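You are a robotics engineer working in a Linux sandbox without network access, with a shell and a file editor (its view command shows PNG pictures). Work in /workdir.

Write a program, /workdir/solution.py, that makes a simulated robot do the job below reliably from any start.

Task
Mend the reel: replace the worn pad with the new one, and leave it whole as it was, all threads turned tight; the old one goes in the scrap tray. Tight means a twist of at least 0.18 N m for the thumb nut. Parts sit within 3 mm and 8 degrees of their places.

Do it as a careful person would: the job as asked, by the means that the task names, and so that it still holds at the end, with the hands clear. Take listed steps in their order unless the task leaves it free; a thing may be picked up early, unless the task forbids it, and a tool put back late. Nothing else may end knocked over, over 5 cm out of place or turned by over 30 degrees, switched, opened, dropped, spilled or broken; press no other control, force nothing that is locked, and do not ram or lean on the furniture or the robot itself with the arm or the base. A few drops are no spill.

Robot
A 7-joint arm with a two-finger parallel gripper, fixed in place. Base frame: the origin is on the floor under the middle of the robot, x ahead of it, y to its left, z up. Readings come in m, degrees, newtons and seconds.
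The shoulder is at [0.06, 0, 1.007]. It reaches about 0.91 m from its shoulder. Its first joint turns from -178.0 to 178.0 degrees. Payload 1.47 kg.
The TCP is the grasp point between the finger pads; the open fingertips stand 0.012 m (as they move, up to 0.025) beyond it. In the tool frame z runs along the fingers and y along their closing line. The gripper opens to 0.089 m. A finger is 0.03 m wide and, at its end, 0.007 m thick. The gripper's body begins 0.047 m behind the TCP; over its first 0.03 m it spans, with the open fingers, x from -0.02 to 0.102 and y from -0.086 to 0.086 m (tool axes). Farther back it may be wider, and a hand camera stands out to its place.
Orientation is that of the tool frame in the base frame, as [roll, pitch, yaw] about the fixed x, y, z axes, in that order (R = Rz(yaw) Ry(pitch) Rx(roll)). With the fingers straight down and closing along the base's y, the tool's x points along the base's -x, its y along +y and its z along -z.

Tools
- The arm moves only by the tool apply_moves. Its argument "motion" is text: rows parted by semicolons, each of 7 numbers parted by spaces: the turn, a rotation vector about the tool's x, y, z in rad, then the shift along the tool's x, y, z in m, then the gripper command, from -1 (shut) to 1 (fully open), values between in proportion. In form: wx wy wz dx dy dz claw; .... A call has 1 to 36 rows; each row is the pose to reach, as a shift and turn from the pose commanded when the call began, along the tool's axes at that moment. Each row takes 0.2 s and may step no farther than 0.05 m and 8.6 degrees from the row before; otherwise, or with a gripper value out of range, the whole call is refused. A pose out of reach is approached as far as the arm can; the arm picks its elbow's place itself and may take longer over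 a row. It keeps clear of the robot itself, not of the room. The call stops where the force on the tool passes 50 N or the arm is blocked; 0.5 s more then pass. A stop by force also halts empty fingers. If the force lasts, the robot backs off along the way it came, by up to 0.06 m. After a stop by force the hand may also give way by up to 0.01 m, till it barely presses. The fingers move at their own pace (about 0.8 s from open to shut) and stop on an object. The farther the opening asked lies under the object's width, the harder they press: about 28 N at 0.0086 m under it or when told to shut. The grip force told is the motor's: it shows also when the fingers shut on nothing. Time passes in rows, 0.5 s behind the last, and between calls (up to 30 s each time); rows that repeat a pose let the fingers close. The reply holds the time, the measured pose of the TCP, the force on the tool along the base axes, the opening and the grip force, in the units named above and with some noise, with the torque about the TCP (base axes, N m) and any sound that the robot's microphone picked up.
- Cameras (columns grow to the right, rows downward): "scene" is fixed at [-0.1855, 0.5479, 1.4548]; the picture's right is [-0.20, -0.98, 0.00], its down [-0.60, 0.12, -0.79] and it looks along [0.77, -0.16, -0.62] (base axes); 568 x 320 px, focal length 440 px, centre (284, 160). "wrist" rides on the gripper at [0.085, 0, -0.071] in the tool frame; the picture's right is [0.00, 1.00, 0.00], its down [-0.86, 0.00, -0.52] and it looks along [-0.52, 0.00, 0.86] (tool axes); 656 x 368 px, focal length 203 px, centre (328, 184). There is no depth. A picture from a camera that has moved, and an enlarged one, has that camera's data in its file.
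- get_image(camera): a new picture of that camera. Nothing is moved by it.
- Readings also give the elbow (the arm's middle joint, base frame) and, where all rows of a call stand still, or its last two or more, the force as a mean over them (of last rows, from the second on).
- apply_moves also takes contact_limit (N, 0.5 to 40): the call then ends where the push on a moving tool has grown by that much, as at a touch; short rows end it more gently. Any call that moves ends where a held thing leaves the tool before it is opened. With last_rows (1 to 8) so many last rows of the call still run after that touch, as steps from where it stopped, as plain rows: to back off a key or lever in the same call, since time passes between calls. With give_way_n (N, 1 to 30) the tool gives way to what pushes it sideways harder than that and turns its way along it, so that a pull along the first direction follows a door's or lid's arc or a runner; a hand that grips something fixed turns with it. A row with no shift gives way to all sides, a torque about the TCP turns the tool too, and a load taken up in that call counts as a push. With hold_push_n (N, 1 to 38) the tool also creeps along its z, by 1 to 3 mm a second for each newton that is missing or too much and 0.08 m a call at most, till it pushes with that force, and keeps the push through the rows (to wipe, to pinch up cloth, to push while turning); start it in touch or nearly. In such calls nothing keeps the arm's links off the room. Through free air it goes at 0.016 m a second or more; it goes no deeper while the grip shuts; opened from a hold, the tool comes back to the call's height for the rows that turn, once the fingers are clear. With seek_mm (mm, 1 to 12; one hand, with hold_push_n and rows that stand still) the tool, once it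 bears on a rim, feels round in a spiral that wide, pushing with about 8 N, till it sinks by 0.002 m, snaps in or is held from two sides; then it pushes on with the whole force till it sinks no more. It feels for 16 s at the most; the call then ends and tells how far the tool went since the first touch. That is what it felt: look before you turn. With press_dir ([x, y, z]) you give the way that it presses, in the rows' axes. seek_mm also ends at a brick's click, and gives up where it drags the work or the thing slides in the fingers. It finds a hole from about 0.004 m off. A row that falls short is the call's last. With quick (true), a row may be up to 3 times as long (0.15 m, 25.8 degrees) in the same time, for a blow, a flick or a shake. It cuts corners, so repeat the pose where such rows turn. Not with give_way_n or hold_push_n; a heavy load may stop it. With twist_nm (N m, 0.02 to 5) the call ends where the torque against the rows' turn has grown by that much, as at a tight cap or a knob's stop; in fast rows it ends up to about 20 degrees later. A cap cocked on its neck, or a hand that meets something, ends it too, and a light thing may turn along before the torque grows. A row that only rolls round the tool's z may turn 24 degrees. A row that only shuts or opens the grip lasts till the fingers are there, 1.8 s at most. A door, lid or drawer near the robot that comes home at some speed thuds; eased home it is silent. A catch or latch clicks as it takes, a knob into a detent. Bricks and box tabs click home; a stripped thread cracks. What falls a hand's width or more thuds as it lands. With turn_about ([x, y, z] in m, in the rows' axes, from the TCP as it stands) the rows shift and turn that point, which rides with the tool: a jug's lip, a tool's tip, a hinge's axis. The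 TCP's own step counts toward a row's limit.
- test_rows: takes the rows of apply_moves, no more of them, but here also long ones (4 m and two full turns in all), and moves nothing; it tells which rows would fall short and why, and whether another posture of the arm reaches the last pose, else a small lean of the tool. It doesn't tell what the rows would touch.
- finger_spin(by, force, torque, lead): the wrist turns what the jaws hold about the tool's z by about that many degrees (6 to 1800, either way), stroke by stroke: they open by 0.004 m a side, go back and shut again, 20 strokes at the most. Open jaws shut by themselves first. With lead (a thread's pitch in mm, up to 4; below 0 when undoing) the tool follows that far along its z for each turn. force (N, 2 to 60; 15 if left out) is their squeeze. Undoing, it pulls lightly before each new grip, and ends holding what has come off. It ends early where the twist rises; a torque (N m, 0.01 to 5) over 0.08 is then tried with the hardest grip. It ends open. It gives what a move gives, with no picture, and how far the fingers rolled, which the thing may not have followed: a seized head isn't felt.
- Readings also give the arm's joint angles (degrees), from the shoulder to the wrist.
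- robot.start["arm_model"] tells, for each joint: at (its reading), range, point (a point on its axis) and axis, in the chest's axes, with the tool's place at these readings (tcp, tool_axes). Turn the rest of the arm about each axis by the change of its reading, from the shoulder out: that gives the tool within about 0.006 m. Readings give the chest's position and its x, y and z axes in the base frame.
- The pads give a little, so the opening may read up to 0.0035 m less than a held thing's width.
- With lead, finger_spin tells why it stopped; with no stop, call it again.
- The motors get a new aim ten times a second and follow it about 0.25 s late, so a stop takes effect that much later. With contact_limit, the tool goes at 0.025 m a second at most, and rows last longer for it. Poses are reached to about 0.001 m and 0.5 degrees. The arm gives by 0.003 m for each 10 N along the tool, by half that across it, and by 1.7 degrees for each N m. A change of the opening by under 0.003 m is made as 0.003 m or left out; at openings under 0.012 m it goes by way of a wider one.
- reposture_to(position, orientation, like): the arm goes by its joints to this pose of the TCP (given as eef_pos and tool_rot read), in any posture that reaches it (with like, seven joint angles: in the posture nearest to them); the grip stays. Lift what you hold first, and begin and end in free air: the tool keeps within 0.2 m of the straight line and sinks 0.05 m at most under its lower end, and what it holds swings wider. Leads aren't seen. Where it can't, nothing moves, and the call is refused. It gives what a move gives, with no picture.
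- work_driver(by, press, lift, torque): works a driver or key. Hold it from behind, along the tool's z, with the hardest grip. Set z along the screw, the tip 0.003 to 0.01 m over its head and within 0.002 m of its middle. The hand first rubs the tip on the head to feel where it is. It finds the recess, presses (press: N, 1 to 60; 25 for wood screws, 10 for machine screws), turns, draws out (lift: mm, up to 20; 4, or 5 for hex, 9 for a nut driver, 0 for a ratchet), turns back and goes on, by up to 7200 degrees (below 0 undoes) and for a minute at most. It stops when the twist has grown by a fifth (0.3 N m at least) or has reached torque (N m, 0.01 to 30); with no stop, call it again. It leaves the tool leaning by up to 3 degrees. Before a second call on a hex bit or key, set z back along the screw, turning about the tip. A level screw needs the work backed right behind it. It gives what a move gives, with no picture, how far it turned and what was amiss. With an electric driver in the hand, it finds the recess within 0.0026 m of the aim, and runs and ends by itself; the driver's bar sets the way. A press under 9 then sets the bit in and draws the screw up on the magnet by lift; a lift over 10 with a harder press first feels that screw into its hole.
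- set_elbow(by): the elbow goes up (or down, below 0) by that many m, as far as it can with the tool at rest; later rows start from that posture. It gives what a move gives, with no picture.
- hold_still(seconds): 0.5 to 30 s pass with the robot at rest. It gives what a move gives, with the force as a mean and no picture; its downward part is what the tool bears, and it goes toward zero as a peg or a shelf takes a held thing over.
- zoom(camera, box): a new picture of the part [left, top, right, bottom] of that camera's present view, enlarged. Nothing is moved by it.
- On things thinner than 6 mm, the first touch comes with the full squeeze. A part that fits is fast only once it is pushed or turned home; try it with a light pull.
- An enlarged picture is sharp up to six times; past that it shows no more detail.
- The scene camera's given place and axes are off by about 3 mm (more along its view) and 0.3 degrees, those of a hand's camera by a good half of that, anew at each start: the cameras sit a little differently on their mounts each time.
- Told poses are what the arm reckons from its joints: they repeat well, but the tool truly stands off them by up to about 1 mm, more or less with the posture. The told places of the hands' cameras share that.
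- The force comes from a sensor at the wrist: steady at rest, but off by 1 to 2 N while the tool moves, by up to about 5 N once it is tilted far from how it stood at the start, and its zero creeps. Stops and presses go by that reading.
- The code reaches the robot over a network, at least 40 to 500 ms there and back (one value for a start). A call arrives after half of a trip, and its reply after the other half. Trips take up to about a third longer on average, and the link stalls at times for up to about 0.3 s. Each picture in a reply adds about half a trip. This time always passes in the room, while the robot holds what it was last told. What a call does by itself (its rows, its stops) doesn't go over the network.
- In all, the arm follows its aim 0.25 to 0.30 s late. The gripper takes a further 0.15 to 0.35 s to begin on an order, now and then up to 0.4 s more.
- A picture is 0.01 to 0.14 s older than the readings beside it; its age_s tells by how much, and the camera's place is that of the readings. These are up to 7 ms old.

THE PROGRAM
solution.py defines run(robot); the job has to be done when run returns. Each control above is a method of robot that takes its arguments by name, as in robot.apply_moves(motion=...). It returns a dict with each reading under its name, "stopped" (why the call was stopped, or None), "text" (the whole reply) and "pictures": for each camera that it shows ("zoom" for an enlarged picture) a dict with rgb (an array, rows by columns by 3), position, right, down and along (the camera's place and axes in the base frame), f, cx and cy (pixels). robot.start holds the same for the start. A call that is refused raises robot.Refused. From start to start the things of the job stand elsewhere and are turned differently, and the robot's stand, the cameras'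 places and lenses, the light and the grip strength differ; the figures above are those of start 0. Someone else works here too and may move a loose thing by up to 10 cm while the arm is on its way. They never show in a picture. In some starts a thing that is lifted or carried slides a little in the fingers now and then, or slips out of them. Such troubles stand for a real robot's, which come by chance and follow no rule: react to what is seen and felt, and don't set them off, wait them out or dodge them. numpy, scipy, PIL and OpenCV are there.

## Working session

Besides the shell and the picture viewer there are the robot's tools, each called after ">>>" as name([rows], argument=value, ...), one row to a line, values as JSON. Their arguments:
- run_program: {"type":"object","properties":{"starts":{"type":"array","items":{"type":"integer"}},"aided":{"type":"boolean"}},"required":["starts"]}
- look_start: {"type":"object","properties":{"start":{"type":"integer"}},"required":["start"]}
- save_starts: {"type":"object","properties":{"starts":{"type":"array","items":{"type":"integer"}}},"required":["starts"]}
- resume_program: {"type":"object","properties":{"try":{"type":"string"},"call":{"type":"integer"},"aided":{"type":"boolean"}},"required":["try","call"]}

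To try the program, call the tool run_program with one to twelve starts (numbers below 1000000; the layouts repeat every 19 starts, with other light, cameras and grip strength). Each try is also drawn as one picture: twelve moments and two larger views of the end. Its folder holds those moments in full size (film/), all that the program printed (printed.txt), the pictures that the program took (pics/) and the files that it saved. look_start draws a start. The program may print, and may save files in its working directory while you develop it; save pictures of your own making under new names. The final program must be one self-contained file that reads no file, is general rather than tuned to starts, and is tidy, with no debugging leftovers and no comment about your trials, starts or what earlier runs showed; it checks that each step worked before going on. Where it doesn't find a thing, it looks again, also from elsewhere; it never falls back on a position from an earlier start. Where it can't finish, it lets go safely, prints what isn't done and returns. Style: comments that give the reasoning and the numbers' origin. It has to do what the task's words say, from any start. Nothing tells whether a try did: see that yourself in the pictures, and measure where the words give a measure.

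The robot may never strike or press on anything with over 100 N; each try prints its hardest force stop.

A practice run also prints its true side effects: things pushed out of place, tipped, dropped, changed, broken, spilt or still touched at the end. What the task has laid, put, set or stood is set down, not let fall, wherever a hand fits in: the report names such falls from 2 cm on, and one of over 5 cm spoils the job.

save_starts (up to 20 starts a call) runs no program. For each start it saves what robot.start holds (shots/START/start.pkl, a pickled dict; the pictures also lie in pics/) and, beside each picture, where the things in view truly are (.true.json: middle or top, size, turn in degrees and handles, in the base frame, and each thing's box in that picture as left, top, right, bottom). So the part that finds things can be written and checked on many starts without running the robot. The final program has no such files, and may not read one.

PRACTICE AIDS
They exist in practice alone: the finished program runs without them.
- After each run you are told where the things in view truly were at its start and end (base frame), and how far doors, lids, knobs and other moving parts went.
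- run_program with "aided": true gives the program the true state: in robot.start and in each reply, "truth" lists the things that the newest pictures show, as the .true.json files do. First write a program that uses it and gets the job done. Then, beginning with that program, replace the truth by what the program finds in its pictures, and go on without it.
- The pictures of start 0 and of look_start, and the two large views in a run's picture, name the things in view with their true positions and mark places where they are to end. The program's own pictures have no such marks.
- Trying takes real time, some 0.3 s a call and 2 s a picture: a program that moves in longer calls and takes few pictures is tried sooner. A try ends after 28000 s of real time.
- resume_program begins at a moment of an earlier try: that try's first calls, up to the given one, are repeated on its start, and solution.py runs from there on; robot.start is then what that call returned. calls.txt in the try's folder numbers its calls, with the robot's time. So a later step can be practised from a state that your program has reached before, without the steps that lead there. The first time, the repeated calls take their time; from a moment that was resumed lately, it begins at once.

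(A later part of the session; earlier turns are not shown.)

>>> run_program(starts=[21,23,24,26,27,28,29,30,33,35,36,38], aided=true)

```text
start 21: the program ran to its end; ended at 3 s after 1 calls; force stops 0; side effects: none; picture: runs/011_start21/film.png
truly, at the start (base frame, m): reel base middle [0.436, 0.534, 0.789], turned -52.0 degrees; new pad middle [0.244, 0.553, 0.744], turned 88.0 degrees; white reel flange middle [0.436, 0.534, 0.79], turned -52.0 degrees; satin ribbon roll middle [0.436, 0.534, 0.795], turned -52.0 degrees; blue reel flange middle [0.436, 0.534, 0.816], turned -52.0 degrees; thumb nut middle [0.436, 0.534, 0.831], turned -52.0 degrees; scrap tray top [0.444, 0.283, 0.744], turned 116.0 degrees; green serger cone middle [-0.035, 0.771, 0.787], turned -135.0 degrees
truly, at the end (base frame, m): reel base middle [0.436, 0.534, 0.789], turned -52.0 degrees; new pad middle [0.244, 0.553, 0.744], turned 88.0 degrees; white reel flange middle [0.436, 0.534, 0.79], turned -52.0 degrees; satin ribbon roll middle [0.436, 0.534, 0.795], turned -52.0 degrees; blue reel flange middle [0.436, 0.534, 0.816], turned -52.0 degrees; thumb nut middle [0.436, 0.534, 0.831], turned -52.0 degrees; scrap tray top [0.444, 0.283, 0.744], turned 116.0 degrees; scrap tray middle [0.444, 0.283, 0.75], turned 116.0 degrees; leaflet middle [0.506, 0.76, 0.873], turned -40.0 degrees; flower center middle [0.527, 0.145, 0.748], turned -135.0 degrees; leaf pair middle [0.583, 0.194, 0.744], turned -70.0 degrees
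Traceback (most recent call last):
  File "solution.py", line 1339, in run
    try: _run(spy)
         ~~~~^^^^^
  File "solution.py", line 1278, in run
    job.persist(*steps[0][1:])
    ~~~~~~~~~~~^^^^^^^^^^^^^^^
  File "solution.py", line 1247, in persist
    return step(*arguments)
  File "solution.py", line 1253, in prepare
    self.find_reel()
    ~~~~~~~~~~~~~~^^
  File "solution.py", line 828, in find_reel
    picture = self.overlook(place)
  File "solution.py", line 808, in overlook
    arm.move(within_reach(at(place, OVERLOOK) - 0.14 * unit(bearing(place))), heading=bearing(place) + 155)
    ~~~~~~~~^^^^^^^^^^^^^^^^^^^^^^^^^^^^^^^^^^^^^^^^^^^^^^^^^^^^^^^^^^^^^^^^^^^^^^^^^^^^^^^^^^^^^^^^^^^^^^^
  File "solution.py", line 621, in move
    if not self.send(rows, **options):
           ~~~~~~~~~^^^^^^^^^^^^^^^^^
  File "solution.py", line 582, in send
    self.reply = self.robot.apply_moves(motion=motion, **options)
                 ~~~~~~~~~~~~~~~~~~~~~~^^^^^^^^^^^^^^^^^^^^^^^^^^
  File "solution.py", line 1309, in call
    s.log(s.n,'[%.0fs]'%dt,name if name!='apply_moves' else 'mv%d'%(kw['motion'].count(';')+1),{k:v for k,v in kw.items() if k!='motion'} or '','t',r.get('time_s'),r.get('eef_pos'),r.get('tool_rot'),'F',r.get('contact_force'),'T',r.get('ft_torque'),'gap',r.get('finger_gap'),r.get('gripper_force'),'j7',r['joint angles'][6],('STOP '+r['stopped'][8:70]) if r['stopped'] else '',extra or '')
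    ~~~~~^^^^^^^^^^^^^^^^^^^^^^^^^^^^^^^^^^^^^^^^^^^^^^^^^^^^^^^^^^^^^^^^^^^^^^^^^^^^^^^^^^^^^^^^^^^^^^^^^^^^^^^^^^^^^^^^^^^^^^^^^^^^^^^^^^^^^^^^^^^^^^^^^^^^^^^^^^^^^^^^^^^^^^^^^^^^^^^^^^^^^^^^^^^^^^^^^^^^^^^^^^^^^^^^^^^^^^^^^^^^^^^^^^^^^^^^^^^^^^^^^^^^^^^^^^^^^^^^^^^^^^^^^^^^^^^^^^^^^^^^^^^^^^^^^^^^^^^^^^^^^^^^^^^^^^^^^^^^^^^^^^^^^^^^^^^^^^^^^^^^^^^^^^^^^^^^^^^^^^^^^^^^^^^^^^^^^^^^^^^^
  File "solution.py", line 1292, in log
    def log(s,*a): print(*a,file=s.f,flush=True)
                   ~~~~~^^^^^^^^^^^^^^^^^^^^^^^^
TypeError: print() got an unexpected keyword argument 'file'

real min 0

start 23: the program ran to its end; ended at 2 s after 1 calls; force stops 0; side effects: none; picture: runs/011_start23/film.png
truly, at the start (base frame, m): reel base middle [0.298, 0.462, 0.789], turned -83.0 degrees; new pad middle [0.502, 0.437, 0.744], turned 32.0 degrees; white reel flange middle [0.298, 0.462, 0.79], turned -83.0 degrees; satin ribbon roll middle [0.298, 0.462, 0.795], turned -83.0 degrees; blue reel flange middle [0.298, 0.462, 0.816], turned -83.0 degrees; thumb nut middle [0.298, 0.462, 0.831], turned -83.0 degrees; scrap tray top [0.553, 0.248, 0.744], turned -166.0 degrees; green serger cone middle [0.035, 0.7, 0.787], turned -135.0 degrees
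truly, at the end (base frame, m): reel base middle [0.298, 0.462, 0.789], turned -83.0 degrees; new pad middle [0.502, 0.437, 0.744], turned 32.0 degrees; white reel flange middle [0.298, 0.462, 0.79], turned -83.0 degrees; blue reel flange middle [0.298, 0.462, 0.816], turned -83.0 degrees; thumb nut middle [0.298, 0.462, 0.831], turned -83.0 degrees; scrap tray top [0.553, 0.248, 0.744], turned -166.0 degrees
Traceback (most recent call last):
  File "solution.py", line 1339, in run
    try: _run(spy)
         ~~~~^^^^^
  File "solution.py", line 1278, in run
    job.persist(*steps[0][1:])
    ~~~~~~~~~~~^^^^^^^^^^^^^^^
  File "solution.py", line 1247, in persist
    return step(*arguments)
  File "solution.py", line 1253, in prepare
    self.find_reel()
    ~~~~~~~~~~~~~~^^
  File "solution.py", line 828, in find_reel
    picture = self.overlook(place)
  File "solution.py", line 808, in overlook
    arm.move(within_reach(at(place, OVERLOOK) - 0.14 * unit(bearing(place))), heading=bearing(place) + 155)
    ~~~~~~~~^^^^^^^^^^^^^^^^^^^^^^^^^^^^^^^^^^^^^^^^^^^^^^^^^^^^^^^^^^^^^^^^^^^^^^^^^^^^^^^^^^^^^^^^^^^^^^^
  File "solution.py", line 621, in move
    if not self.send(rows, **options):
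           ~~~~~~~~~^^^^^^^^^^^^^^^^^
  File "solution.py", line 582, in send
    self.reply = self.robot.apply_moves(motion=motion, **options)
                 ~~~~~~~~~~~~~~~~~~~~~~^^^^^^^^^^^^^^^^^^^^^^^^^^
  File "solution.py", line 1309, in call
    s.log(s.n,'[%.0fs]'%dt,name if name!='apply_moves' else 'mv%d'%(kw['motion'].count(';')+1),{k:v for k,v in kw.items() if k!='motion'} or '','t',r.get('time_s'),r.get('eef_pos'),r.get('tool_rot'),'F',r.get('contact_force'),'T',r.get('ft_torque'),'gap',r.get('finger_gap'),r.get('gripper_force'),'j7',r['joint angles'][6],('STOP '+r['stopped'][8:70]) if r['stopped'] else '',extra or '')
    ~~~~~^^^^^^^^^^^^^^^^^^^^^^^^^^^^^^^^^^^^^^^^^^^^^^^^^^^^^^^^^^^^^^^^^^^^^^^^^^^^^^^^^^^^^^^^^^^^^^^^^^^^^^^^^^^^^^^^^^^^^^^^^^^^^^^^^^^^^^^^^^^^^^^^^^^^^^^^^^^^^^^^^^^^^^^^^^^^^^^^^^^^^^^^^^^^^^^^^^^^^^^^^^^^^^^^^^^^^^^^^^^^^^^^^^^^^^^^^^^^^^^^^^^^^^^^^^^^^^^^^^^^^^^^^^^^^^^^^^^^^^^^^^^^^^^^^^^^^^^^^^^^^^^^^^^^^^^^^^^^^^^^^^^^^^^^^^^^^^^^^^^^^^^^^^^^^^^^^^^^^^^^^^^^^^^^^^^^^^^^^^^^
  File "solution.py", line 1292, in log
    def log(s,*a): print(*a,file=s.f,flush=True)
                   ~~~~~^^^^^^^^^^^^^^^^^^^^^^^^
TypeError: print() got an unexpected keyword argument 'file'

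real min 0

start 24: the program ran to its end; ended at 4 s after 1 calls; force stops 0; side effects: none; picture: runs/011_start24/film.png
truly, at the start (base frame, m): reel base middle [0.329, 0.589, 0.789], turned -45.0 degrees; new pad middle [0.541, 0.473, 0.744], turned -23.0 degrees; white reel flange middle [0.329, 0.589, 0.79], turned -45.0 degrees; satin ribbon roll middle [0.329, 0.589, 0.795], turned -45.0 degrees; blue reel flange middle [0.329, 0.589, 0.816], turned -45.0 degrees; thumb nut middle [0.329, 0.589, 0.831], turned -45.0 degrees; scrap tray top [0.5, 0.28, 0.744], turned 80.0 degrees; scrap tray middle [0.5, 0.28, 0.75], turned 80.0 degrees; flower center middle [0.597, 0.145, 0.748], turned -135.0 degrees
truly, at the end (base frame, m): reel base middle [0.329, 0.589, 0.789], turned -45.0 degrees; new pad middle [0.541, 0.473, 0.744], turned -23.0 degrees; white reel flange middle [0.329, 0.589, 0.79], turned -45.0 degrees; satin ribbon roll middle [0.329, 0.589, 0.795], turned -45.0 degrees; blue reel flange middle [0.329, 0.589, 0.816], turned -45.0 degrees; thumb nut middle [0.329, 0.589, 0.831], turned -45.0 degrees; scrap tray top [0.5, 0.28, 0.744], turned 80.0 degrees; scrap tray middle [0.5, 0.28, 0.75], turned 80.0 degrees
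Traceback (most recent call last):
  File "solution.py", line 1339, in run
    try: _run(spy)
         ~~~~^^^^^
  File "solution.py", line 1278, in run
    job.persist(*steps[0][1:])
    ~~~~~~~~~~~^^^^^^^^^^^^^^^
  File "solution.py", line 1247, in persist
    return step(*arguments)
  File "solution.py", line 1253, in prepare
    self.find_reel()
    ~~~~~~~~~~~~~~^^
  File "solution.py", line 828, in find_reel
    picture = self.overlook(place)
  File "solution.py", line 808, in overlook
    arm.move(within_reach(at(place, OVERLOOK) - 0.14 * unit(bearing(place))), heading=bearing(place) + 155)
    ~~~~~~~~^^^^^^^^^^^^^^^^^^^^^^^^^^^^^^^^^^^^^^^^^^^^^^^^^^^^^^^^^^^^^^^^^^^^^^^^^^^^^^^^^^^^^^^^^^^^^^^
  File "solution.py", line 621, in move
    if not self.send(rows, **options):
           ~~~~~~~~~^^^^^^^^^^^^^^^^^
  File "solution.py", line 582, in send
    self.reply = self.robot.apply_moves(motion=motion, **options)
                 ~~~~~~~~~~~~~~~~~~~~~~^^^^^^^^^^^^^^^^^^^^^^^^^^
  File "solution.py", line 1309, in call
    s.log(s.n,'[%.0fs]'%dt,name if name!='apply_moves' else 'mv%d'%(kw['motion'].count(';')+1),{k:v for k,v in kw.items() if k!='motion'} or '','t',r.get('time_s'),r.get('eef_pos'),r.get('tool_rot'),'F',r.get('contact_force'),'T',r.get('ft_torque'),'gap',r.get('finger_gap'),r.get('gripper_force'),'j7',r['joint angles'][6],('STOP '+r['stopped'][8:70]) if r['stopped'] else '',extra or '')
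    ~~~~~^^^^^^^^^^^^^^^^^^^^^^^^^^^^^^^^^^^^^^^^^^^^^^^^^^^^^^^^^^^^^^^^^^^^^^^^^^^^^^^^^^^^^^^^^^^^^^^^^^^^^^^^^^^^^^^^^^^^^^^^^^^^^^^^^^^^^^^^^^^^^^^^^^^^^^^^^^^^^^^^^^^^^^^^^^^^^^^^^^^^^^^^^^^^^^^^^^^^^^^^^^^^^^^^^^^^^^^^^^^^^^^^^^^^^^^^^^^^^^^^^^^^^^^^^^^^^^^^^^^^^^^^^^^^^^^^^^^^^^^^^^^^^^^^^^^^^^^^^^^^^^^^^^^^^^^^^^^^^^^^^^^^^^^^^^^^^^^^^^^^^^^^^^^^^^^^^^^^^^^^^^^^^^^^^^^^^^^^^^^^
  File "solution.py", line 1292, in log
    def log(s,*a): print(*a,file=s.f,flush=True)
                   ~~~~~^^^^^^^^^^^^^^^^^^^^^^^^
TypeError: print() got an unexpected keyword argument 'file'

real min 0

start 26: the program ran to its end; ended at 3 s after 1 calls; force stops 0; side effects: none; picture: runs/011_start26/film.png
truly, at the start (base frame, m): reel base middle [0.174, 0.567, 0.789], turned -15.0 degrees; new pad middle [0.382, 0.456, 0.744], turned -85.0 degrees; white reel flange middle [0.174, 0.567, 0.79], turned -15.0 degrees; satin ribbon roll middle [0.174, 0.567, 0.795], turned -15.0 degrees; blue reel flange middle [0.174, 0.567, 0.816], turned -15.0 degrees; thumb nut middle [0.174, 0.567, 0.831], turned -15.0 degrees; scrap tray top [0.439, 0.286, 0.744], turned -65.0 degrees; green serger cone middle [-0.106, 0.7, 0.787], turned -135.0 degrees; thread mast middle [0.014, 0.82, 0.835], turned -135.0 degrees
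truly, at the end (base frame, m): reel base middle [0.174, 0.567, 0.789], turned -15.0 degrees; new pad middle [0.382, 0.456, 0.744], turned -85.0 degrees; white reel flange middle [0.174, 0.567, 0.79], turned -15.0 degrees; satin ribbon roll middle [0.174, 0.567, 0.795], turned -15.0 degrees; blue reel flange middle [0.174, 0.567, 0.816], turned -15.0 degrees; thumb nut middle [0.174, 0.567, 0.831], turned -15.0 degrees; scrap tray top [0.439, 0.286, 0.744], turned -65.0 degrees; leaflet middle [0.437, 0.632, 0.873], turned -46.0 degrees
Traceback (most recent call last):
  File "solution.py", line 1339, in run
    try: _run(spy)
         ~~~~^^^^^
  File "solution.py", line 1278, in run
    job.persist(*steps[0][1:])
    ~~~~~~~~~~~^^^^^^^^^^^^^^^
  File "solution.py", line 1247, in persist
    return step(*arguments)
  File "solution.py", line 1253, in prepare
    self.find_reel()
    ~~~~~~~~~~~~~~^^
  File "solution.py", line 828, in find_reel
    picture = self.overlook(place)
  File "solution.py", line 808, in overlook
    arm.move(within_reach(at(place, OVERLOOK) - 0.14 * unit(bearing(place))), heading=bearing(place) + 155)
    ~~~~~~~~^^^^^^^^^^^^^^^^^^^^^^^^^^^^^^^^^^^^^^^^^^^^^^^^^^^^^^^^^^^^^^^^^^^^^^^^^^^^^^^^^^^^^^^^^^^^^^^
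  File "solution.py", line 621, in move
    if not self.send(rows, **options):
           ~~~~~~~~~^^^^^^^^^^^^^^^^^
  File "solution.py", line 582, in send
    self.reply = self.robot.apply_moves(motion=motion, **options)
                 ~~~~~~~~~~~~~~~~~~~~~~^^^^^^^^^^^^^^^^^^^^^^^^^^
  File "solution.py", line 1309, in call
    s.log(s.n,'[%.0fs]'%dt,name if name!='apply_moves' else 'mv%d'%(kw['motion'].count(';')+1),{k:v for k,v in kw.items() if k!='motion'} or '','t',r.get('time_s'),r.get('eef_pos'),r.get('tool_rot'),'F',r.get('contact_force'),'T',r.get('ft_torque'),'gap',r.get('finger_gap'),r.get('gripper_force'),'j7',r['joint angles'][6],('STOP '+r['stopped'][8:70]) if r['stopped'] else '',extra or '')
    ~~~~~^^^^^^^^^^^^^^^^^^^^^^^^^^^^^^^^^^^^^^^^^^^^^^^^^^^^^^^^^^^^^^^^^^^^^^^^^^^^^^^^^^^^^^^^^^^^^^^^^^^^^^^^^^^^^^^^^^^^^^^^^^^^^^^^^^^^^^^^^^^^^^^^^^^^^^^^^^^^^^^^^^^^^^^^^^^^^^^^^^^^^^^^^^^^^^^^^^^^^^^^^^^^^^^^^^^^^^^^^^^^^^^^^^^^^^^^^^^^^^^^^^^^^^^^^^^^^^^^^^^^^^^^^^^^^^^^^^^^^^^^^^^^^^^^^^^^^^^^^^^^^^^^^^^^^^^^^^^^^^^^^^^^^^^^^^^^^^^^^^^^^^^^^^^^^^^^^^^^^^^^^^^^^^^^^^^^^^^^^^^^
  File "solution.py", line 1292, in log
    def log(s,*a): print(*a,file=s.f,flush=True)
                   ~~~~~^^^^^^^^^^^^^^^^^^^^^^^^
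TypeError: print() got an unexpected keyword argument 'file'

real min 0

start 27: the program ran to its end; ended at 2 s after 1 calls; force stops 0; side effects: none; picture: runs/011_start27/film.png
truly, at the start (base frame, m): reel base middle [0.342, 0.54, 0.789], turned -27.0 degrees; new pad middle [0.408, 0.364, 0.744], turned -92.0 degrees; white reel flange middle [0.342, 0.54, 0.79], turned -27.0 degrees; satin ribbon roll middle [0.342, 0.54, 0.795], turned -27.0 degrees; blue reel flange middle [0.342, 0.54, 0.816], turned -27.0 degrees; thumb nut middle [0.342, 0.54, 0.831], turned -27.0 degrees; scrap tray top [0.552, 0.29, 0.744], turned -35.0 degrees; scrap tray middle [0.552, 0.29, 0.75], turned -35.0 degrees
truly, at the end (base frame, m): reel base middle [0.342, 0.54, 0.789], turned -27.0 degrees; new pad middle [0.408, 0.364, 0.744], turned -92.0 degrees; white reel flange middle [0.342, 0.54, 0.79], turned -27.0 degrees; blue reel flange middle [0.342, 0.54, 0.816], turned -27.0 degrees; thumb nut middle [0.342, 0.54, 0.831], turned -27.0 degrees; scrap tray top [0.552, 0.29, 0.744], turned -35.0 degrees; leaflet middle [0.55, 0.664, 0.873], turned -38.0 degrees; scrap tray middle [0.552, 0.29, 0.75], turned -35.0 degrees
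Traceback (most recent call last):
  File "solution.py", line 1339, in run
    try: _run(spy)
         ~~~~^^^^^
  File "solution.py", line 1278, in run
    job.persist(*steps[0][1:])
    ~~~~~~~~~~~^^^^^^^^^^^^^^^
  File "solution.py", line 1247, in persist
    return step(*arguments)
  File "solution.py", line 1253, in prepare
    self.find_reel()
    ~~~~~~~~~~~~~~^^
  File "solution.py", line 828, in find_reel
    picture = self.overlook(place)
  File "solution.py", line 808, in overlook
    arm.move(within_reach(at(place, OVERLOOK) - 0.14 * unit(bearing(place))), heading=bearing(place) + 155)
    ~~~~~~~~^^^^^^^^^^^^^^^^^^^^^^^^^^^^^^^^^^^^^^^^^^^^^^^^^^^^^^^^^^^^^^^^^^^^^^^^^^^^^^^^^^^^^^^^^^^^^^^
  File "solution.py", line 621, in move
    if not self.send(rows, **options):
           ~~~~~~~~~^^^^^^^^^^^^^^^^^
  File "solution.py", line 582, in send
    self.reply = self.robot.apply_moves(motion=motion, **options)
                 ~~~~~~~~~~~~~~~~~~~~~~^^^^^^^^^^^^^^^^^^^^^^^^^^
  File "solution.py", line 1309, in call
    s.log(s.n,'[%.0fs]'%dt,name if name!='apply_moves' else 'mv%d'%(kw['motion'].count(';')+1),{k:v for k,v in kw.items() if k!='motion'} or '','t',r.get('time_s'),r.get('eef_pos'),r.get('tool_rot'),'F',r.get('contact_force'),'T',r.get('ft_torque'),'gap',r.get('finger_gap'),r.get('gripper_force'),'j7',r['joint angles'][6],('STOP '+r['stopped'][8:70]) if r['stopped'] else '',extra or '')
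    ~~~~~^^^^^^^^^^^^^^^^^^^^^^^^^^^^^^^^^^^^^^^^^^^^^^^^^^^^^^^^^^^^^^^^^^^^^^^^^^^^^^^^^^^^^^^^^^^^^^^^^^^^^^^^^^^^^^^^^^^^^^^^^^^^^^^^^^^^^^^^^^^^^^^^^^^^^^^^^^^^^^^^^^^^^^^^^^^^^^^^^^^^^^^^^^^^^^^^^^^^^^^^^^^^^^^^^^^^^^^^^^^^^^^^^^^^^^^^^^^^^^^^^^^^^^^^^^^^^^^^^^^^^^^^^^^^^^^^^^^^^^^^^^^^^^^^^^^^^^^^^^^^^^^^^^^^^^^^^^^^^^^^^^^^^^^^^^^^^^^^^^^^^^^^^^^^^^^^^^^^^^^^^^^^^^^^^^^^^^^^^^^^
  File "solution.py", line 1292, in log
    def log(s,*a): print(*a,file=s.f,flush=True)
                   ~~~~~^^^^^^^^^^^^^^^^^^^^^^^^
TypeError: print() got an unexpected keyword argument 'file'

real min 0

start 28: the program ran to its end; ended at 2 s after 1 calls; force stops 0; side effects: none; picture: runs/011_start28/film.png
truly, at the start (base frame, m): reel base middle [0.236, 0.421, 0.789], turned -107.0 degrees; new pad middle [0.469, 0.107, 0.744], turned 97.0 degrees; white reel flange middle [0.236, 0.421, 0.79], turned -107.0 degrees; blue reel flange middle [0.236, 0.421, 0.816], turned -107.0 degrees; thumb nut middle [0.236, 0.421, 0.831], turned -107.0 degrees; scrap tray top [0.474, 0.294, 0.744], turned 2.0 degrees; scrap tray middle [0.474, 0.294, 0.75], turned 2.0 degrees; flower center middle [0.527, 0.004, 0.748], turned -135.0 degrees
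truly, at the end (base frame, m): reel base middle [0.236, 0.421, 0.789], turned -107.0 degrees; new pad middle [0.469, 0.107, 0.744], turned 97.0 degrees; white reel flange middle [0.236, 0.421, 0.79], turned -107.0 degrees; blue reel flange middle [0.236, 0.421, 0.816], turned -107.0 degrees; thumb nut middle [0.236, 0.421, 0.831], turned -107.0 degrees; scrap tray top [0.474, 0.294, 0.744], turned 2.0 degrees; scrap tray middle [0.474, 0.294, 0.75], turned 2.0 degrees
Traceback (most recent call last):
  File "solution.py", line 1339, in run
    try: _run(spy)
         ~~~~^^^^^
  File "solution.py", line 1278, in run
    job.persist(*steps[0][1:])
    ~~~~~~~~~~~^^^^^^^^^^^^^^^
  File "solution.py", line 1247, in persist
    return step(*arguments)
  File "solution.py", line 1253, in prepare
    self.find_reel()
    ~~~~~~~~~~~~~~^^
  File "solution.py", line 828, in find_reel
    picture = self.overlook(place)
  File "solution.py", line 808, in overlook
    arm.move(within_reach(at(place, OVERLOOK) - 0.14 * unit(bearing(place))), heading=bearing(place) + 155)
    ~~~~~~~~^^^^^^^^^^^^^^^^^^^^^^^^^^^^^^^^^^^^^^^^^^^^^^^^^^^^^^^^^^^^^^^^^^^^^^^^^^^^^^^^^^^^^^^^^^^^^^^
  File "solution.py", line 621, in move
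    if not self.send(rows, **options):
           ~~~~~~~~~^^^^^^^^^^^^^^^^^
  File "solution.py", line 582, in send
    self.reply = self.robot.apply_moves(motion=motion, **options)
                 ~~~~~~~~~~~~~~~~~~~~~~^^^^^^^^^^^^^^^^^^^^^^^^^^
  File "solution.py", line 1309, in call
    s.log(s.n,'[%.0fs]'%dt,name if name!='apply_moves' else 'mv%d'%(kw['motion'].count(';')+1),{k:v for k,v in kw.items() if k!='motion'} or '','t',r.get('time_s'),r.get('eef_pos'),r.get('tool_rot'),'F',r.get('contact_force'),'T',r.get('ft_torque'),'gap',r.get('finger_gap'),r.get('gripper_force'),'j7',r['joint angles'][6],('STOP '+r['stopped'][8:70]) if r['stopped'] else '',extra or '')
    ~~~~~^^^^^^^^^^^^^^^^^^^^^^^^^^^^^^^^^^^^^^^^^^^^^^^^^^^^^^^^^^^^^^^^^^^^^^^^^^^^^^^^^^^^^^^^^^^^^^^^^^^^^^^^^^^^^^^^^^^^^^^^^^^^^^^^^^^^^^^^^^^^^^^^^^^^^^^^^^^^^^^^^^^^^^^^^^^^^^^^^^^^^^^^^^^^^^^^^^^^^^^^^^^^^^^^^^^^^^^^^^^^^^^^^^^^^^^^^^^^^^^^^^^^^^^^^^^^^^^^^^^^^^^^^^^^^^^^^^^^^^^^^^^^^^^^^^^^^^^^^^^^^^^^^^^^^^^^^^^^^^^^^^^^^^^^^^^^^^^^^^^^^^^^^^^^^^^^^^^^^^^^^^^^^^^^^^^^^^^^^^^^
  File "solution.py", line 1292, in log
    def log(s,*a): print(*a,file=s.f,flush=True)
                   ~~~~~^^^^^^^^^^^^^^^^^^^^^^^^
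TypeError: print() got an unexpected keyword argument 'file'

real min 0

start 29: the program ran to its end; ended at 3 s after 1 calls; force stops 0; side effects: none; picture: runs/011_start29/film.png
truly, at the start (base frame, m): reel base middle [0.297, 0.518, 0.789], turned -40.0 degrees; new pad middle [0.45, 0.296, 0.744], turned 82.0 degrees; white reel flange middle [0.297, 0.518, 0.79], turned -40.0 degrees; satin ribbon roll middle [0.297, 0.518, 0.795], turned -40.0 degrees; blue reel flange middle [0.297, 0.518, 0.816], turned -40.0 degrees; thumb nut middle [0.297, 0.518, 0.831], turned -40.0 degrees; scrap tray top [0.52, 0.439, 0.744], turned -137.0 degrees; flower center middle [0.597, 0.145, 0.748], turned -135.0 degrees; leaf pair middle [0.651, 0.085, 0.744], turned -35.0 degrees; leaf pair middle [0.654, 0.195, 0.744], turned -70.0 degrees
truly, at the end (base frame, m): reel base middle [0.297, 0.518, 0.789], turned -40.0 degrees; new pad middle [0.45, 0.296, 0.744], turned 82.0 degrees; white reel flange middle [0.297, 0.518, 0.79], turned -40.0 degrees; satin ribbon roll middle [0.297, 0.518, 0.795], turned -40.0 degrees; blue reel flange middle [0.297, 0.518, 0.816], turned -40.0 degrees; thumb nut middle [0.297, 0.518, 0.831], turned -40.0 degrees; scrap tray top [0.52, 0.439, 0.744], turned -137.0 degrees; scrap tray middle [0.52, 0.439, 0.75], turned -137.0 degrees
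Traceback (most recent call last):
  File "solution.py", line 1339, in run
    try: _run(spy)
         ~~~~^^^^^
  File "solution.py", line 1278, in run
    job.persist(*steps[0][1:])
    ~~~~~~~~~~~^^^^^^^^^^^^^^^
  File "solution.py", line 1247, in persist
    return step(*arguments)
  File "solution.py", line 1253, in prepare
    self.find_reel()
    ~~~~~~~~~~~~~~^^
  File "solution.py", line 828, in find_reel
    picture = self.overlook(place)
  File "solution.py", line 808, in overlook
    arm.move(within_reach(at(place, OVERLOOK) - 0.14 * unit(bearing(place))), heading=bearing(place) + 155)
    ~~~~~~~~^^^^^^^^^^^^^^^^^^^^^^^^^^^^^^^^^^^^^^^^^^^^^^^^^^^^^^^^^^^^^^^^^^^^^^^^^^^^^^^^^^^^^^^^^^^^^^^
  File "solution.py", line 621, in move
    if not self.send(rows, **options):
           ~~~~~~~~~^^^^^^^^^^^^^^^^^
  File "solution.py", line 582, in send
    self.reply = self.robot.apply_moves(motion=motion, **options)
                 ~~~~~~~~~~~~~~~~~~~~~~^^^^^^^^^^^^^^^^^^^^^^^^^^
  File "solution.py", line 1309, in call
    s.log(s.n,'[%.0fs]'%dt,name if name!='apply_moves' else 'mv%d'%(kw['motion'].count(';')+1),{k:v for k,v in kw.items() if k!='motion'} or '','t',r.get('time_s'),r.get('eef_pos'),r.get('tool_rot'),'F',r.get('contact_force'),'T',r.get('ft_torque'),'gap',r.get('finger_gap'),r.get('gripper_force'),'j7',r['joint angles'][6],('STOP '+r['stopped'][8:70]) if r['stopped'] else '',extra or '')
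    ~~~~~^^^^^^^^^^^^^^^^^^^^^^^^^^^^^^^^^^^^^^^^^^^^^^^^^^^^^^^^^^^^^^^^^^^^^^^^^^^^^^^^^^^^^^^^^^^^^^^^^^^^^^^^^^^^^^^^^^^^^^^^^^^^^^^^^^^^^^^^^^^^^^^^^^^^^^^^^^^^^^^^^^^^^^^^^^^^^^^^^^^^^^^^^^^^^^^^^^^^^^^^^^^^^^^^^^^^^^^^^^^^^^^^^^^^^^^^^^^^^^^^^^^^^^^^^^^^^^^^^^^^^^^^^^^^^^^^^^^^^^^^^^^^^^^^^^^^^^^^^^^^^^^^^^^^^^^^^^^^^^^^^^^^^^^^^^^^^^^^^^^^^^^^^^^^^^^^^^^^^^^^^^^^^^^^^^^^^^^^^^^^
  File "solution.py", line 1292, in log
    def log(s,*a): print(*a,file=s.f,flush=True)
                   ~~~~~^^^^^^^^^^^^^^^^^^^^^^^^
TypeError: print() got an unexpected keyword argument 'file'

real min 0

start 30: the program ran to its end; ended at 3 s after 1 calls; force stops 0; side effects: none; picture: runs/011_start30/film.png
truly, at the start (base frame, m): reel base middle [0.525, 0.5, 0.789], turned -60.0 degrees; new pad middle [0.484, 0.186, 0.744], turned 109.0 degrees; white reel flange middle [0.525, 0.5, 0.79], turned -60.0 degrees; satin ribbon roll middle [0.525, 0.5, 0.795], turned -60.0 degrees; blue reel flange middle [0.525, 0.5, 0.816], turned -60.0 degrees; thumb nut middle [0.525, 0.5, 0.831], turned -60.0 degrees; scrap tray top [0.629, 0.328, 0.744], turned 155.0 degrees; green serger cone middle [0.106, 0.629, 0.787], turned -135.0 degrees; thread mast middle [0.226, 0.75, 0.835], turned -135.0 degrees
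truly, at the end (base frame, m): reel base middle [0.525, 0.5, 0.789], turned -60.0 degrees; new pad middle [0.484, 0.186, 0.744], turned 109.0 degrees; white reel flange middle [0.525, 0.5, 0.79], turned -60.0 degrees; satin ribbon roll middle [0.525, 0.5, 0.795], turned -60.0 degrees; blue reel flange middle [0.525, 0.5, 0.816], turned -60.0 degrees; thumb nut middle [0.525, 0.5, 0.831], turned -60.0 degrees; scrap tray top [0.629, 0.328, 0.744], turned 155.0 degrees; scrap tray middle [0.629, 0.328, 0.75], turned 155.0 degrees; leaflet middle [0.703, 0.654, 0.873], turned -45.0 degrees
Traceback (most recent call last):
  File "solution.py", line 1339, in run
    try: _run(spy)
         ~~~~^^^^^
  File "solution.py", line 1278, in run
    job.persist(*steps[0][1:])
    ~~~~~~~~~~~^^^^^^^^^^^^^^^
  File "solution.py", line 1247, in persist
    return step(*arguments)
  File "solution.py", line 1253, in prepare
    self.find_reel()
    ~~~~~~~~~~~~~~^^
  File "solution.py", line 828, in find_reel
    picture = self.overlook(place)
  File "solution.py", line 808, in overlook
    arm.move(within_reach(at(place, OVERLOOK) - 0.14 * unit(bearing(place))), heading=bearing(place) + 155)
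    ~~~~~~~~^^^^^^^^^^^^^^^^^^^^^^^^^^^^^^^^^^^^^^^^^^^^^^^^^^^^^^^^^^^^^^^^^^^^^^^^^^^^^^^^^^^^^^^^^^^^^^^
  File "solution.py", line 621, in move
    if not self.send(rows, **options):
           ~~~~~~~~~^^^^^^^^^^^^^^^^^
  File "solution.py", line 582, in send
    self.reply = self.robot.apply_moves(motion=motion, **options)
                 ~~~~~~~~~~~~~~~~~~~~~~^^^^^^^^^^^^^^^^^^^^^^^^^^
  File "solution.py", line 1309, in call
    s.log(s.n,'[%.0fs]'%dt,name if name!='apply_moves' else 'mv%d'%(kw['motion'].count(';')+1),{k:v for k,v in kw.items() if k!='motion'} or '','t',r.get('time_s'),r.get('eef_pos'),r.get('tool_rot'),'F',r.get('contact_force'),'T',r.get('ft_torque'),'gap',r.get('finger_gap'),r.get('gripper_force'),'j7',r['joint angles'][6],('STOP '+r['stopped'][8:70]) if r['stopped'] else '',extra or '')
    ~~~~~^^^^^^^^^^^^^^^^^^^^^^^^^^^^^^^^^^^^^^^^^^^^^^^^^^^^^^^^^^^^^^^^^^^^^^^^^^^^^^^^^^^^^^^^^^^^^^^^^^^^^^^^^^^^^^^^^^^^^^^^^^^^^^^^^^^^^^^^^^^^^^^^^^^^^^^^^^^^^^^^^^^^^^^^^^^^^^^^^^^^^^^^^^^^^^^^^^^^^^^^^^^^^^^^^^^^^^^^^^^^^^^^^^^^^^^^^^^^^^^^^^^^^^^^^^^^^^^^^^^^^^^^^^^^^^^^^^^^^^^^^^^^^^^^^^^^^^^^^^^^^^^^^^^^^^^^^^^^^^^^^^^^^^^^^^^^^^^^^^^^^^^^^^^^^^^^^^^^^^^^^^^^^^^^^^^^^^^^^^^^
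  File "solution.py", line 1292, in log
    def log(s,*a): print(*a,file=s.f,flush=True)
                   ~~~~~^^^^^^^^^^^^^^^^^^^^^^^^
TypeError: print() got an unexpected keyword argument 'file'

real min 0

start 33: the program ran to its end; ended at 2 s after 1 calls; force stops 0; side effects: none; picture: runs/011_start33/film.png
truly, at the start (base frame, m): reel base middle [0.23, 0.472, 0.789], turned -57.0 degrees; new pad middle [0.335, 0.373, 0.744], turned 117.0 degrees; white reel flange middle [0.23, 0.472, 0.79], turned -57.0 degrees; satin ribbon roll middle [0.23, 0.472, 0.795], turned -57.0 degrees; blue reel flange middle [0.23, 0.472, 0.816], turned -57.0 degrees; thumb nut middle [0.23, 0.472, 0.831], turned -57.0 degrees; scrap tray top [0.483, 0.303, 0.744], turned -6.0 degrees; scrap tray middle [0.483, 0.303, 0.75], turned -6.0 degrees; leaf pair middle [0.583, 0.124, 0.744], turned -70.0 degrees; flower center middle [0.527, 0.074, 0.748], turned -135.0 degrees; pink blossom middle [0.658, 0.191, 0.744], turned -135.0 degrees; leaf pair middle [0.58, 0.014, 0.744], turned -35.0 degrees; flower center middle [0.647, 0.053, 0.748], turned -135.0 degrees; purple blossom middle [0.711, 0.117, 0.744], turned -118.0 degrees
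truly, at the end (base frame, m): reel base middle [0.23, 0.472, 0.789], turned -57.0 degrees; new pad middle [0.335, 0.373, 0.744], turned 117.0 degrees; white reel flange middle [0.23, 0.472, 0.79], turned -57.0 degrees; satin ribbon roll middle [0.23, 0.472, 0.795], turned -57.0 degrees; blue reel flange middle [0.23, 0.472, 0.816], turned -57.0 degrees; thumb nut middle [0.23, 0.472, 0.831], turned -57.0 degrees; scrap tray top [0.483, 0.303, 0.744], turned -6.0 degrees; scrap tray middle [0.483, 0.303, 0.75], turned -6.0 degrees
Traceback (most recent call last):
  File "solution.py", line 1339, in run
    try: _run(spy)
         ~~~~^^^^^
  File "solution.py", line 1278, in run
    job.persist(*steps[0][1:])
    ~~~~~~~~~~~^^^^^^^^^^^^^^^
  File "solution.py", line 1247, in persist
    return step(*arguments)
  File "solution.py", line 1253, in prepare
    self.find_reel()
    ~~~~~~~~~~~~~~^^
  File "solution.py", line 828, in find_reel
    picture = self.overlook(place)
  File "solution.py", line 808, in overlook
    arm.move(within_reach(at(place, OVERLOOK) - 0.14 * unit(bearing(place))), heading=bearing(place) + 155)
    ~~~~~~~~^^^^^^^^^^^^^^^^^^^^^^^^^^^^^^^^^^^^^^^^^^^^^^^^^^^^^^^^^^^^^^^^^^^^^^^^^^^^^^^^^^^^^^^^^^^^^^^
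  File "solution.py", line 621, in move
    if not self.send(rows, **options):
           ~~~~~~~~~^^^^^^^^^^^^^^^^^
  File "solution.py", line 582, in send
    self.reply = self.robot.apply_moves(motion=motion, **options)
                 ~~~~~~~~~~~~~~~~~~~~~~^^^^^^^^^^^^^^^^^^^^^^^^^^
  File "solution.py", line 1309, in call
    s.log(s.n,'[%.0fs]'%dt,name if name!='apply_moves' else 'mv%d'%(kw['motion'].count(';')+1),{k:v for k,v in kw.items() if k!='motion'} or '','t',r.get('time_s'),r.get('eef_pos'),r.get('tool_rot'),'F',r.get('contact_force'),'T',r.get('ft_torque'),'gap',r.get('finger_gap'),r.get('gripper_force'),'j7',r['joint angles'][6],('STOP '+r['stopped'][8:70]) if r['stopped'] else '',extra or '')
    ~~~~~^^^^^^^^^^^^^^^^^^^^^^^^^^^^^^^^^^^^^^^^^^^^^^^^^^^^^^^^^^^^^^^^^^^^^^^^^^^^^^^^^^^^^^^^^^^^^^^^^^^^^^^^^^^^^^^^^^^^^^^^^^^^^^^^^^^^^^^^^^^^^^^^^^^^^^^^^^^^^^^^^^^^^^^^^^^^^^^^^^^^^^^^^^^^^^^^^^^^^^^^^^^^^^^^^^^^^^^^^^^^^^^^^^^^^^^^^^^^^^^^^^^^^^^^^^^^^^^^^^^^^^^^^^^^^^^^^^^^^^^^^^^^^^^^^^^^^^^^^^^^^^^^^^^^^^^^^^^^^^^^^^^^^^^^^^^^^^^^^^^^^^^^^^^^^^^^^^^^^^^^^^^^^^^^^^^^^^^^^^^^
  File "solution.py", line 1292, in log
    def log(s,*a): print(*a,file=s.f,flush=True)
                   ~~~~~^^^^^^^^^^^^^^^^^^^^^^^^
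TypeError: print() got an unexpected keyword argument 'file'

real min 0

start 35: the program ran to its end; ended at 3 s after 1 calls; force stops 0; side effects: none; picture: runs/011_start35/film.png
truly, at the start (base frame, m): reel base middle [0.175, 0.459, 0.789], turned -27.0 degrees; new pad middle [0.298, 0.345, 0.744], turned 66.0 degrees; white reel flange middle [0.175, 0.459, 0.79], turned -27.0 degrees; satin ribbon roll middle [0.175, 0.459, 0.795], turned -27.0 degrees; blue reel flange middle [0.175, 0.459, 0.816], turned -27.0 degrees; thumb nut middle [0.175, 0.459, 0.831], turned -27.0 degrees; scrap tray top [0.502, 0.294, 0.744], turned 107.0 degrees; scrap tray middle [0.502, 0.294, 0.75], turned 107.0 degrees
truly, at the end (base frame, m): reel base middle [0.175, 0.459, 0.789], turned -27.0 degrees; new pad middle [0.298, 0.345, 0.744], turned 66.0 degrees; white reel flange middle [0.175, 0.459, 0.79], turned -27.0 degrees; satin ribbon roll middle [0.175, 0.459, 0.795], turned -27.0 degrees; blue reel flange middle [0.175, 0.459, 0.816], turned -27.0 degrees; thumb nut middle [0.175, 0.459, 0.831], turned -27.0 degrees; scrap tray top [0.502, 0.294, 0.744], turned 107.0 degrees
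Traceback (most recent call last):
  File "solution.py", line 1339, in run
    try: _run(spy)
         ~~~~^^^^^
  File "solution.py", line 1278, in run
    job.persist(*steps[0][1:])
    ~~~~~~~~~~~^^^^^^^^^^^^^^^
  File "solution.py", line 1247, in persist
    return step(*arguments)
  File "solution.py", line 1253, in prepare
    self.find_reel()
    ~~~~~~~~~~~~~~^^
  File "solution.py", line 828, in find_reel
    picture = self.overlook(place)
  File "solution.py", line 808, in overlook
    arm.move(within_reach(at(place, OVERLOOK) - 0.14 * unit(bearing(place))), heading=bearing(place) + 155)
    ~~~~~~~~^^^^^^^^^^^^^^^^^^^^^^^^^^^^^^^^^^^^^^^^^^^^^^^^^^^^^^^^^^^^^^^^^^^^^^^^^^^^^^^^^^^^^^^^^^^^^^^
  File "solution.py", line 621, in move
    if not self.send(rows, **options):
           ~~~~~~~~~^^^^^^^^^^^^^^^^^
  File "solution.py", line 582, in send
    self.reply = self.robot.apply_moves(motion=motion, **options)
                 ~~~~~~~~~~~~~~~~~~~~~~^^^^^^^^^^^^^^^^^^^^^^^^^^
  File "solution.py", line 1309, in call
    s.log(s.n,'[%.0fs]'%dt,name if name!='apply_moves' else 'mv%d'%(kw['motion'].count(';')+1),{k:v for k,v in kw.items() if k!='motion'} or '','t',r.get('time_s'),r.get('eef_pos'),r.get('tool_rot'),'F',r.get('contact_force'),'T',r.get('ft_torque'),'gap',r.get('finger_gap'),r.get('gripper_force'),'j7',r['joint angles'][6],('STOP '+r['stopped'][8:70]) if r['stopped'] else '',extra or '')
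    ~~~~~^^^^^^^^^^^^^^^^^^^^^^^^^^^^^^^^^^^^^^^^^^^^^^^^^^^^^^^^^^^^^^^^^^^^^^^^^^^^^^^^^^^^^^^^^^^^^^^^^^^^^^^^^^^^^^^^^^^^^^^^^^^^^^^^^^^^^^^^^^^^^^^^^^^^^^^^^^^^^^^^^^^^^^^^^^^^^^^^^^^^^^^^^^^^^^^^^^^^^^^^^^^^^^^^^^^^^^^^^^^^^^^^^^^^^^^^^^^^^^^^^^^^^^^^^^^^^^^^^^^^^^^^^^^^^^^^^^^^^^^^^^^^^^^^^^^^^^^^^^^^^^^^^^^^^^^^^^^^^^^^^^^^^^^^^^^^^^^^^^^^^^^^^^^^^^^^^^^^^^^^^^^^^^^^^^^^^^^^^^^^
  File "solution.py", line 1292, in log
    def log(s,*a): print(*a,file=s.f,flush=True)
                   ~~~~~^^^^^^^^^^^^^^^^^^^^^^^^
TypeError: print() got an unexpected keyword argument 'file'

real min 0

start 36: the program ran to its end; ended at 3 s after 1 calls; force stops 0; side effects: none; picture: runs/011_start36/film.png
truly, at the start (base frame, m): reel base middle [0.414, 0.596, 0.789], turned 25.0 degrees; new pad middle [0.342, 0.423, 0.744], turned 21.0 degrees; white reel flange middle [0.414, 0.596, 0.79], turned 25.0 degrees; satin ribbon roll middle [0.414, 0.596, 0.795], turned 25.0 degrees; blue reel flange middle [0.414, 0.596, 0.816], turned 25.0 degrees; thumb nut middle [0.414, 0.596, 0.831], turned 25.0 degrees; scrap tray top [0.587, 0.469, 0.744], turned -32.0 degrees
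truly, at the end (base frame, m): reel base middle [0.414, 0.596, 0.789], turned 25.0 degrees; new pad middle [0.342, 0.423, 0.744], turned 21.0 degrees; white reel flange middle [0.414, 0.596, 0.79], turned 25.0 degrees; satin ribbon roll middle [0.414, 0.596, 0.795], turned 25.0 degrees; blue reel flange middle [0.414, 0.596, 0.816], turned 25.0 degrees; thumb nut middle [0.414, 0.596, 0.831], turned 25.0 degrees; scrap tray top [0.587, 0.469, 0.744], turned -32.0 degrees; scrap tray middle [0.587, 0.469, 0.75], turned -32.0 degrees
Traceback (most recent call last):
  File "solution.py", line 1339, in run
    try: _run(spy)
         ~~~~^^^^^
  File "solution.py", line 1278, in run
    job.persist(*steps[0][1:])
    ~~~~~~~~~~~^^^^^^^^^^^^^^^
  File "solution.py", line 1247, in persist
    return step(*arguments)
  File "solution.py", line 1253, in prepare
    self.find_reel()
    ~~~~~~~~~~~~~~^^
  File "solution.py", line 828, in find_reel
    picture = self.overlook(place)
  File "solution.py", line 808, in overlook
    arm.move(within_reach(at(place, OVERLOOK) - 0.14 * unit(bearing(place))), heading=bearing(place) + 155)
    ~~~~~~~~^^^^^^^^^^^^^^^^^^^^^^^^^^^^^^^^^^^^^^^^^^^^^^^^^^^^^^^^^^^^^^^^^^^^^^^^^^^^^^^^^^^^^^^^^^^^^^^
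  File "solution.py", line 621, in move
    if not self.send(rows, **options):
           ~~~~~~~~~^^^^^^^^^^^^^^^^^
  File "solution.py", line 582, in send
    self.reply = self.robot.apply_moves(motion=motion, **options)
                 ~~~~~~~~~~~~~~~~~~~~~~^^^^^^^^^^^^^^^^^^^^^^^^^^
  File "solution.py", line 1309, in call
    s.log(s.n,'[%.0fs]'%dt,name if name!='apply_moves' else 'mv%d'%(kw['motion'].count(';')+1),{k:v for k,v in kw.items() if k!='motion'} or '','t',r.get('time_s'),r.get('eef_pos'),r.get('tool_rot'),'F',r.get('contact_force'),'T',r.get('ft_torque'),'gap',r.get('finger_gap'),r.get('gripper_force'),'j7',r['joint angles'][6],('STOP '+r['stopped'][8:70]) if r['stopped'] else '',extra or '')
    ~~~~~^^^^^^^^^^^^^^^^^^^^^^^^^^^^^^^^^^^^^^^^^^^^^^^^^^^^^^^^^^^^^^^^^^^^^^^^^^^^^^^^^^^^^^^^^^^^^^^^^^^^^^^^^^^^^^^^^^^^^^^^^^^^^^^^^^^^^^^^^^^^^^^^^^^^^^^^^^^^^^^^^^^^^^^^^^^^^^^^^^^^^^^^^^^^^^^^^^^^^^^^^^^^^^^^^^^^^^^^^^^^^^^^^^^^^^^^^^^^^^^^^^^^^^^^^^^^^^^^^^^^^^^^^^^^^^^^^^^^^^^^^^^^^^^^^^^^^^^^^^^^^^^^^^^^^^^^^^^^^^^^^^^^^^^^^^^^^^^^^^^^^^^^^^^^^^^^^^^^^^^^^^^^^^^^^^^^^^^^^^^^
  File "solution.py", line 1292, in log
    def log(s,*a): print(*a,file=s.f,flush=True)
                   ~~~~~^^^^^^^^^^^^^^^^^^^^^^^^
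TypeError: print() got an unexpected keyword argument 'file'

real min 0

start 38: the program ran to its end; ended at 2 s after 1 calls; force stops 0; side effects: none; picture: runs/011_start38/film.png
truly, at the start (base frame, m): reel base middle [0.443, 0.56, 0.789], turned -80.0 degrees; new pad middle [0.553, 0.438, 0.744], turned 175.0 degrees; white reel flange middle [0.443, 0.56, 0.79], turned -80.0 degrees; blue reel flange middle [0.443, 0.56, 0.816], turned -80.0 degrees; thumb nut middle [0.443, 0.56, 0.831], turned -80.0 degrees; scrap tray top [0.602, 0.305, 0.744], turned -30.0 degrees; thread mast middle [0.191, 0.785, 0.835], turned -135.0 degrees; green serger cone middle [0.071, 0.665, 0.787], turned -135.0 degrees
truly, at the end (base frame, m): reel base middle [0.443, 0.56, 0.789], turned -80.0 degrees; new pad middle [0.553, 0.438, 0.744], turned 175.0 degrees; white reel flange middle [0.443, 0.56, 0.79], turned -80.0 degrees; blue reel flange middle [0.443, 0.56, 0.816], turned -80.0 degrees; thumb nut middle [0.443, 0.56, 0.831], turned -80.0 degrees; scrap tray top [0.602, 0.305, 0.744], turned -30.0 degrees; leaflet middle [0.607, 0.695, 0.873], turned -45.0 degrees; scrap tray middle [0.602, 0.305, 0.75], turned -30.0 degrees; thread mast middle [0.191, 0.785, 0.835], turned -135.0 degrees
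Traceback (most recent call last):
  File "solution.py", line 1339, in run
    try: _run(spy)
         ~~~~^^^^^
  File "solution.py", line 1278, in run
    job.persist(*steps[0][1:])
    ~~~~~~~~~~~^^^^^^^^^^^^^^^
  File "solution.py", line 1247, in persist
    return step(*arguments)
  File "solution.py", line 1253, in prepare
    self.find_reel()
    ~~~~~~~~~~~~~~^^
  File "solution.py", line 828, in find_reel
    picture = self.overlook(place)
  File "solution.py", line 808, in overlook
    arm.move(within_reach(at(place, OVERLOOK) - 0.14 * unit(bearing(place))), heading=bearing(place) + 155)
    ~~~~~~~~^^^^^^^^^^^^^^^^^^^^^^^^^^^^^^^^^^^^^^^^^^^^^^^^^^^^^^^^^^^^^^^^^^^^^^^^^^^^^^^^^^^^^^^^^^^^^^^
  File "solution.py", line 621, in move
    if not self.send(rows, **options):
           ~~~~~~~~~^^^^^^^^^^^^^^^^^
  File "solution.py", line 582, in send
    self.reply = self.robot.apply_moves(motion=motion, **options)
                 ~~~~~~~~~~~~~~~~~~~~~~^^^^^^^^^^^^^^^^^^^^^^^^^^
  File "solution.py", line 1309, in call
    s.log(s.n,'[%.0fs]'%dt,name if name!='apply_moves' else 'mv%d'%(kw['motion'].count(';')+1),{k:v for k,v in kw.items() if k!='motion'} or '','t',r.get('time_s'),r.get('eef_pos'),r.get('tool_rot'),'F',r.get('contact_force'),'T',r.get('ft_torque'),'gap',r.get('finger_gap'),r.get('gripper_force'),'j7',r['joint angles'][6],('STOP '+r['stopped'][8:70]) if r['stopped'] else '',extra or '')
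    ~~~~~^^^^^^^^^^^^^^^^^^^^^^^^^^^^^^^^^^^^^^^^^^^^^^^^^^^^^^^^^^^^^^^^^^^^^^^^^^^^^^^^^^^^^^^^^^^^^^^^^^^^^^^^^^^^^^^^^^^^^^^^^^^^^^^^^^^^^^^^^^^^^^^^^^^^^^^^^^^^^^^^^^^^^^^^^^^^^^^^^^^^^^^^^^^^^^^^^^^^^^^^^^^^^^^^^^^^^^^^^^^^^^^^^^^^^^^^^^^^^^^^^^^^^^^^^^^^^^^^^^^^^^^^^^^^^^^^^^^^^^^^^^^^^^^^^^^^^^^^^^^^^^^^^^^^^^^^^^^^^^^^^^^^^^^^^^^^^^^^^^^^^^^^^^^^^^^^^^^^^^^^^^^^^^^^^^^^^^^^^^^^
  File "solution.py", line 1292, in log
    def log(s,*a): print(*a,file=s.f,flush=True)
                   ~~~~~^^^^^^^^^^^^^^^^^^^^^^^^
TypeError: print() got an unexpected keyword argument 'file'

real min 0
```

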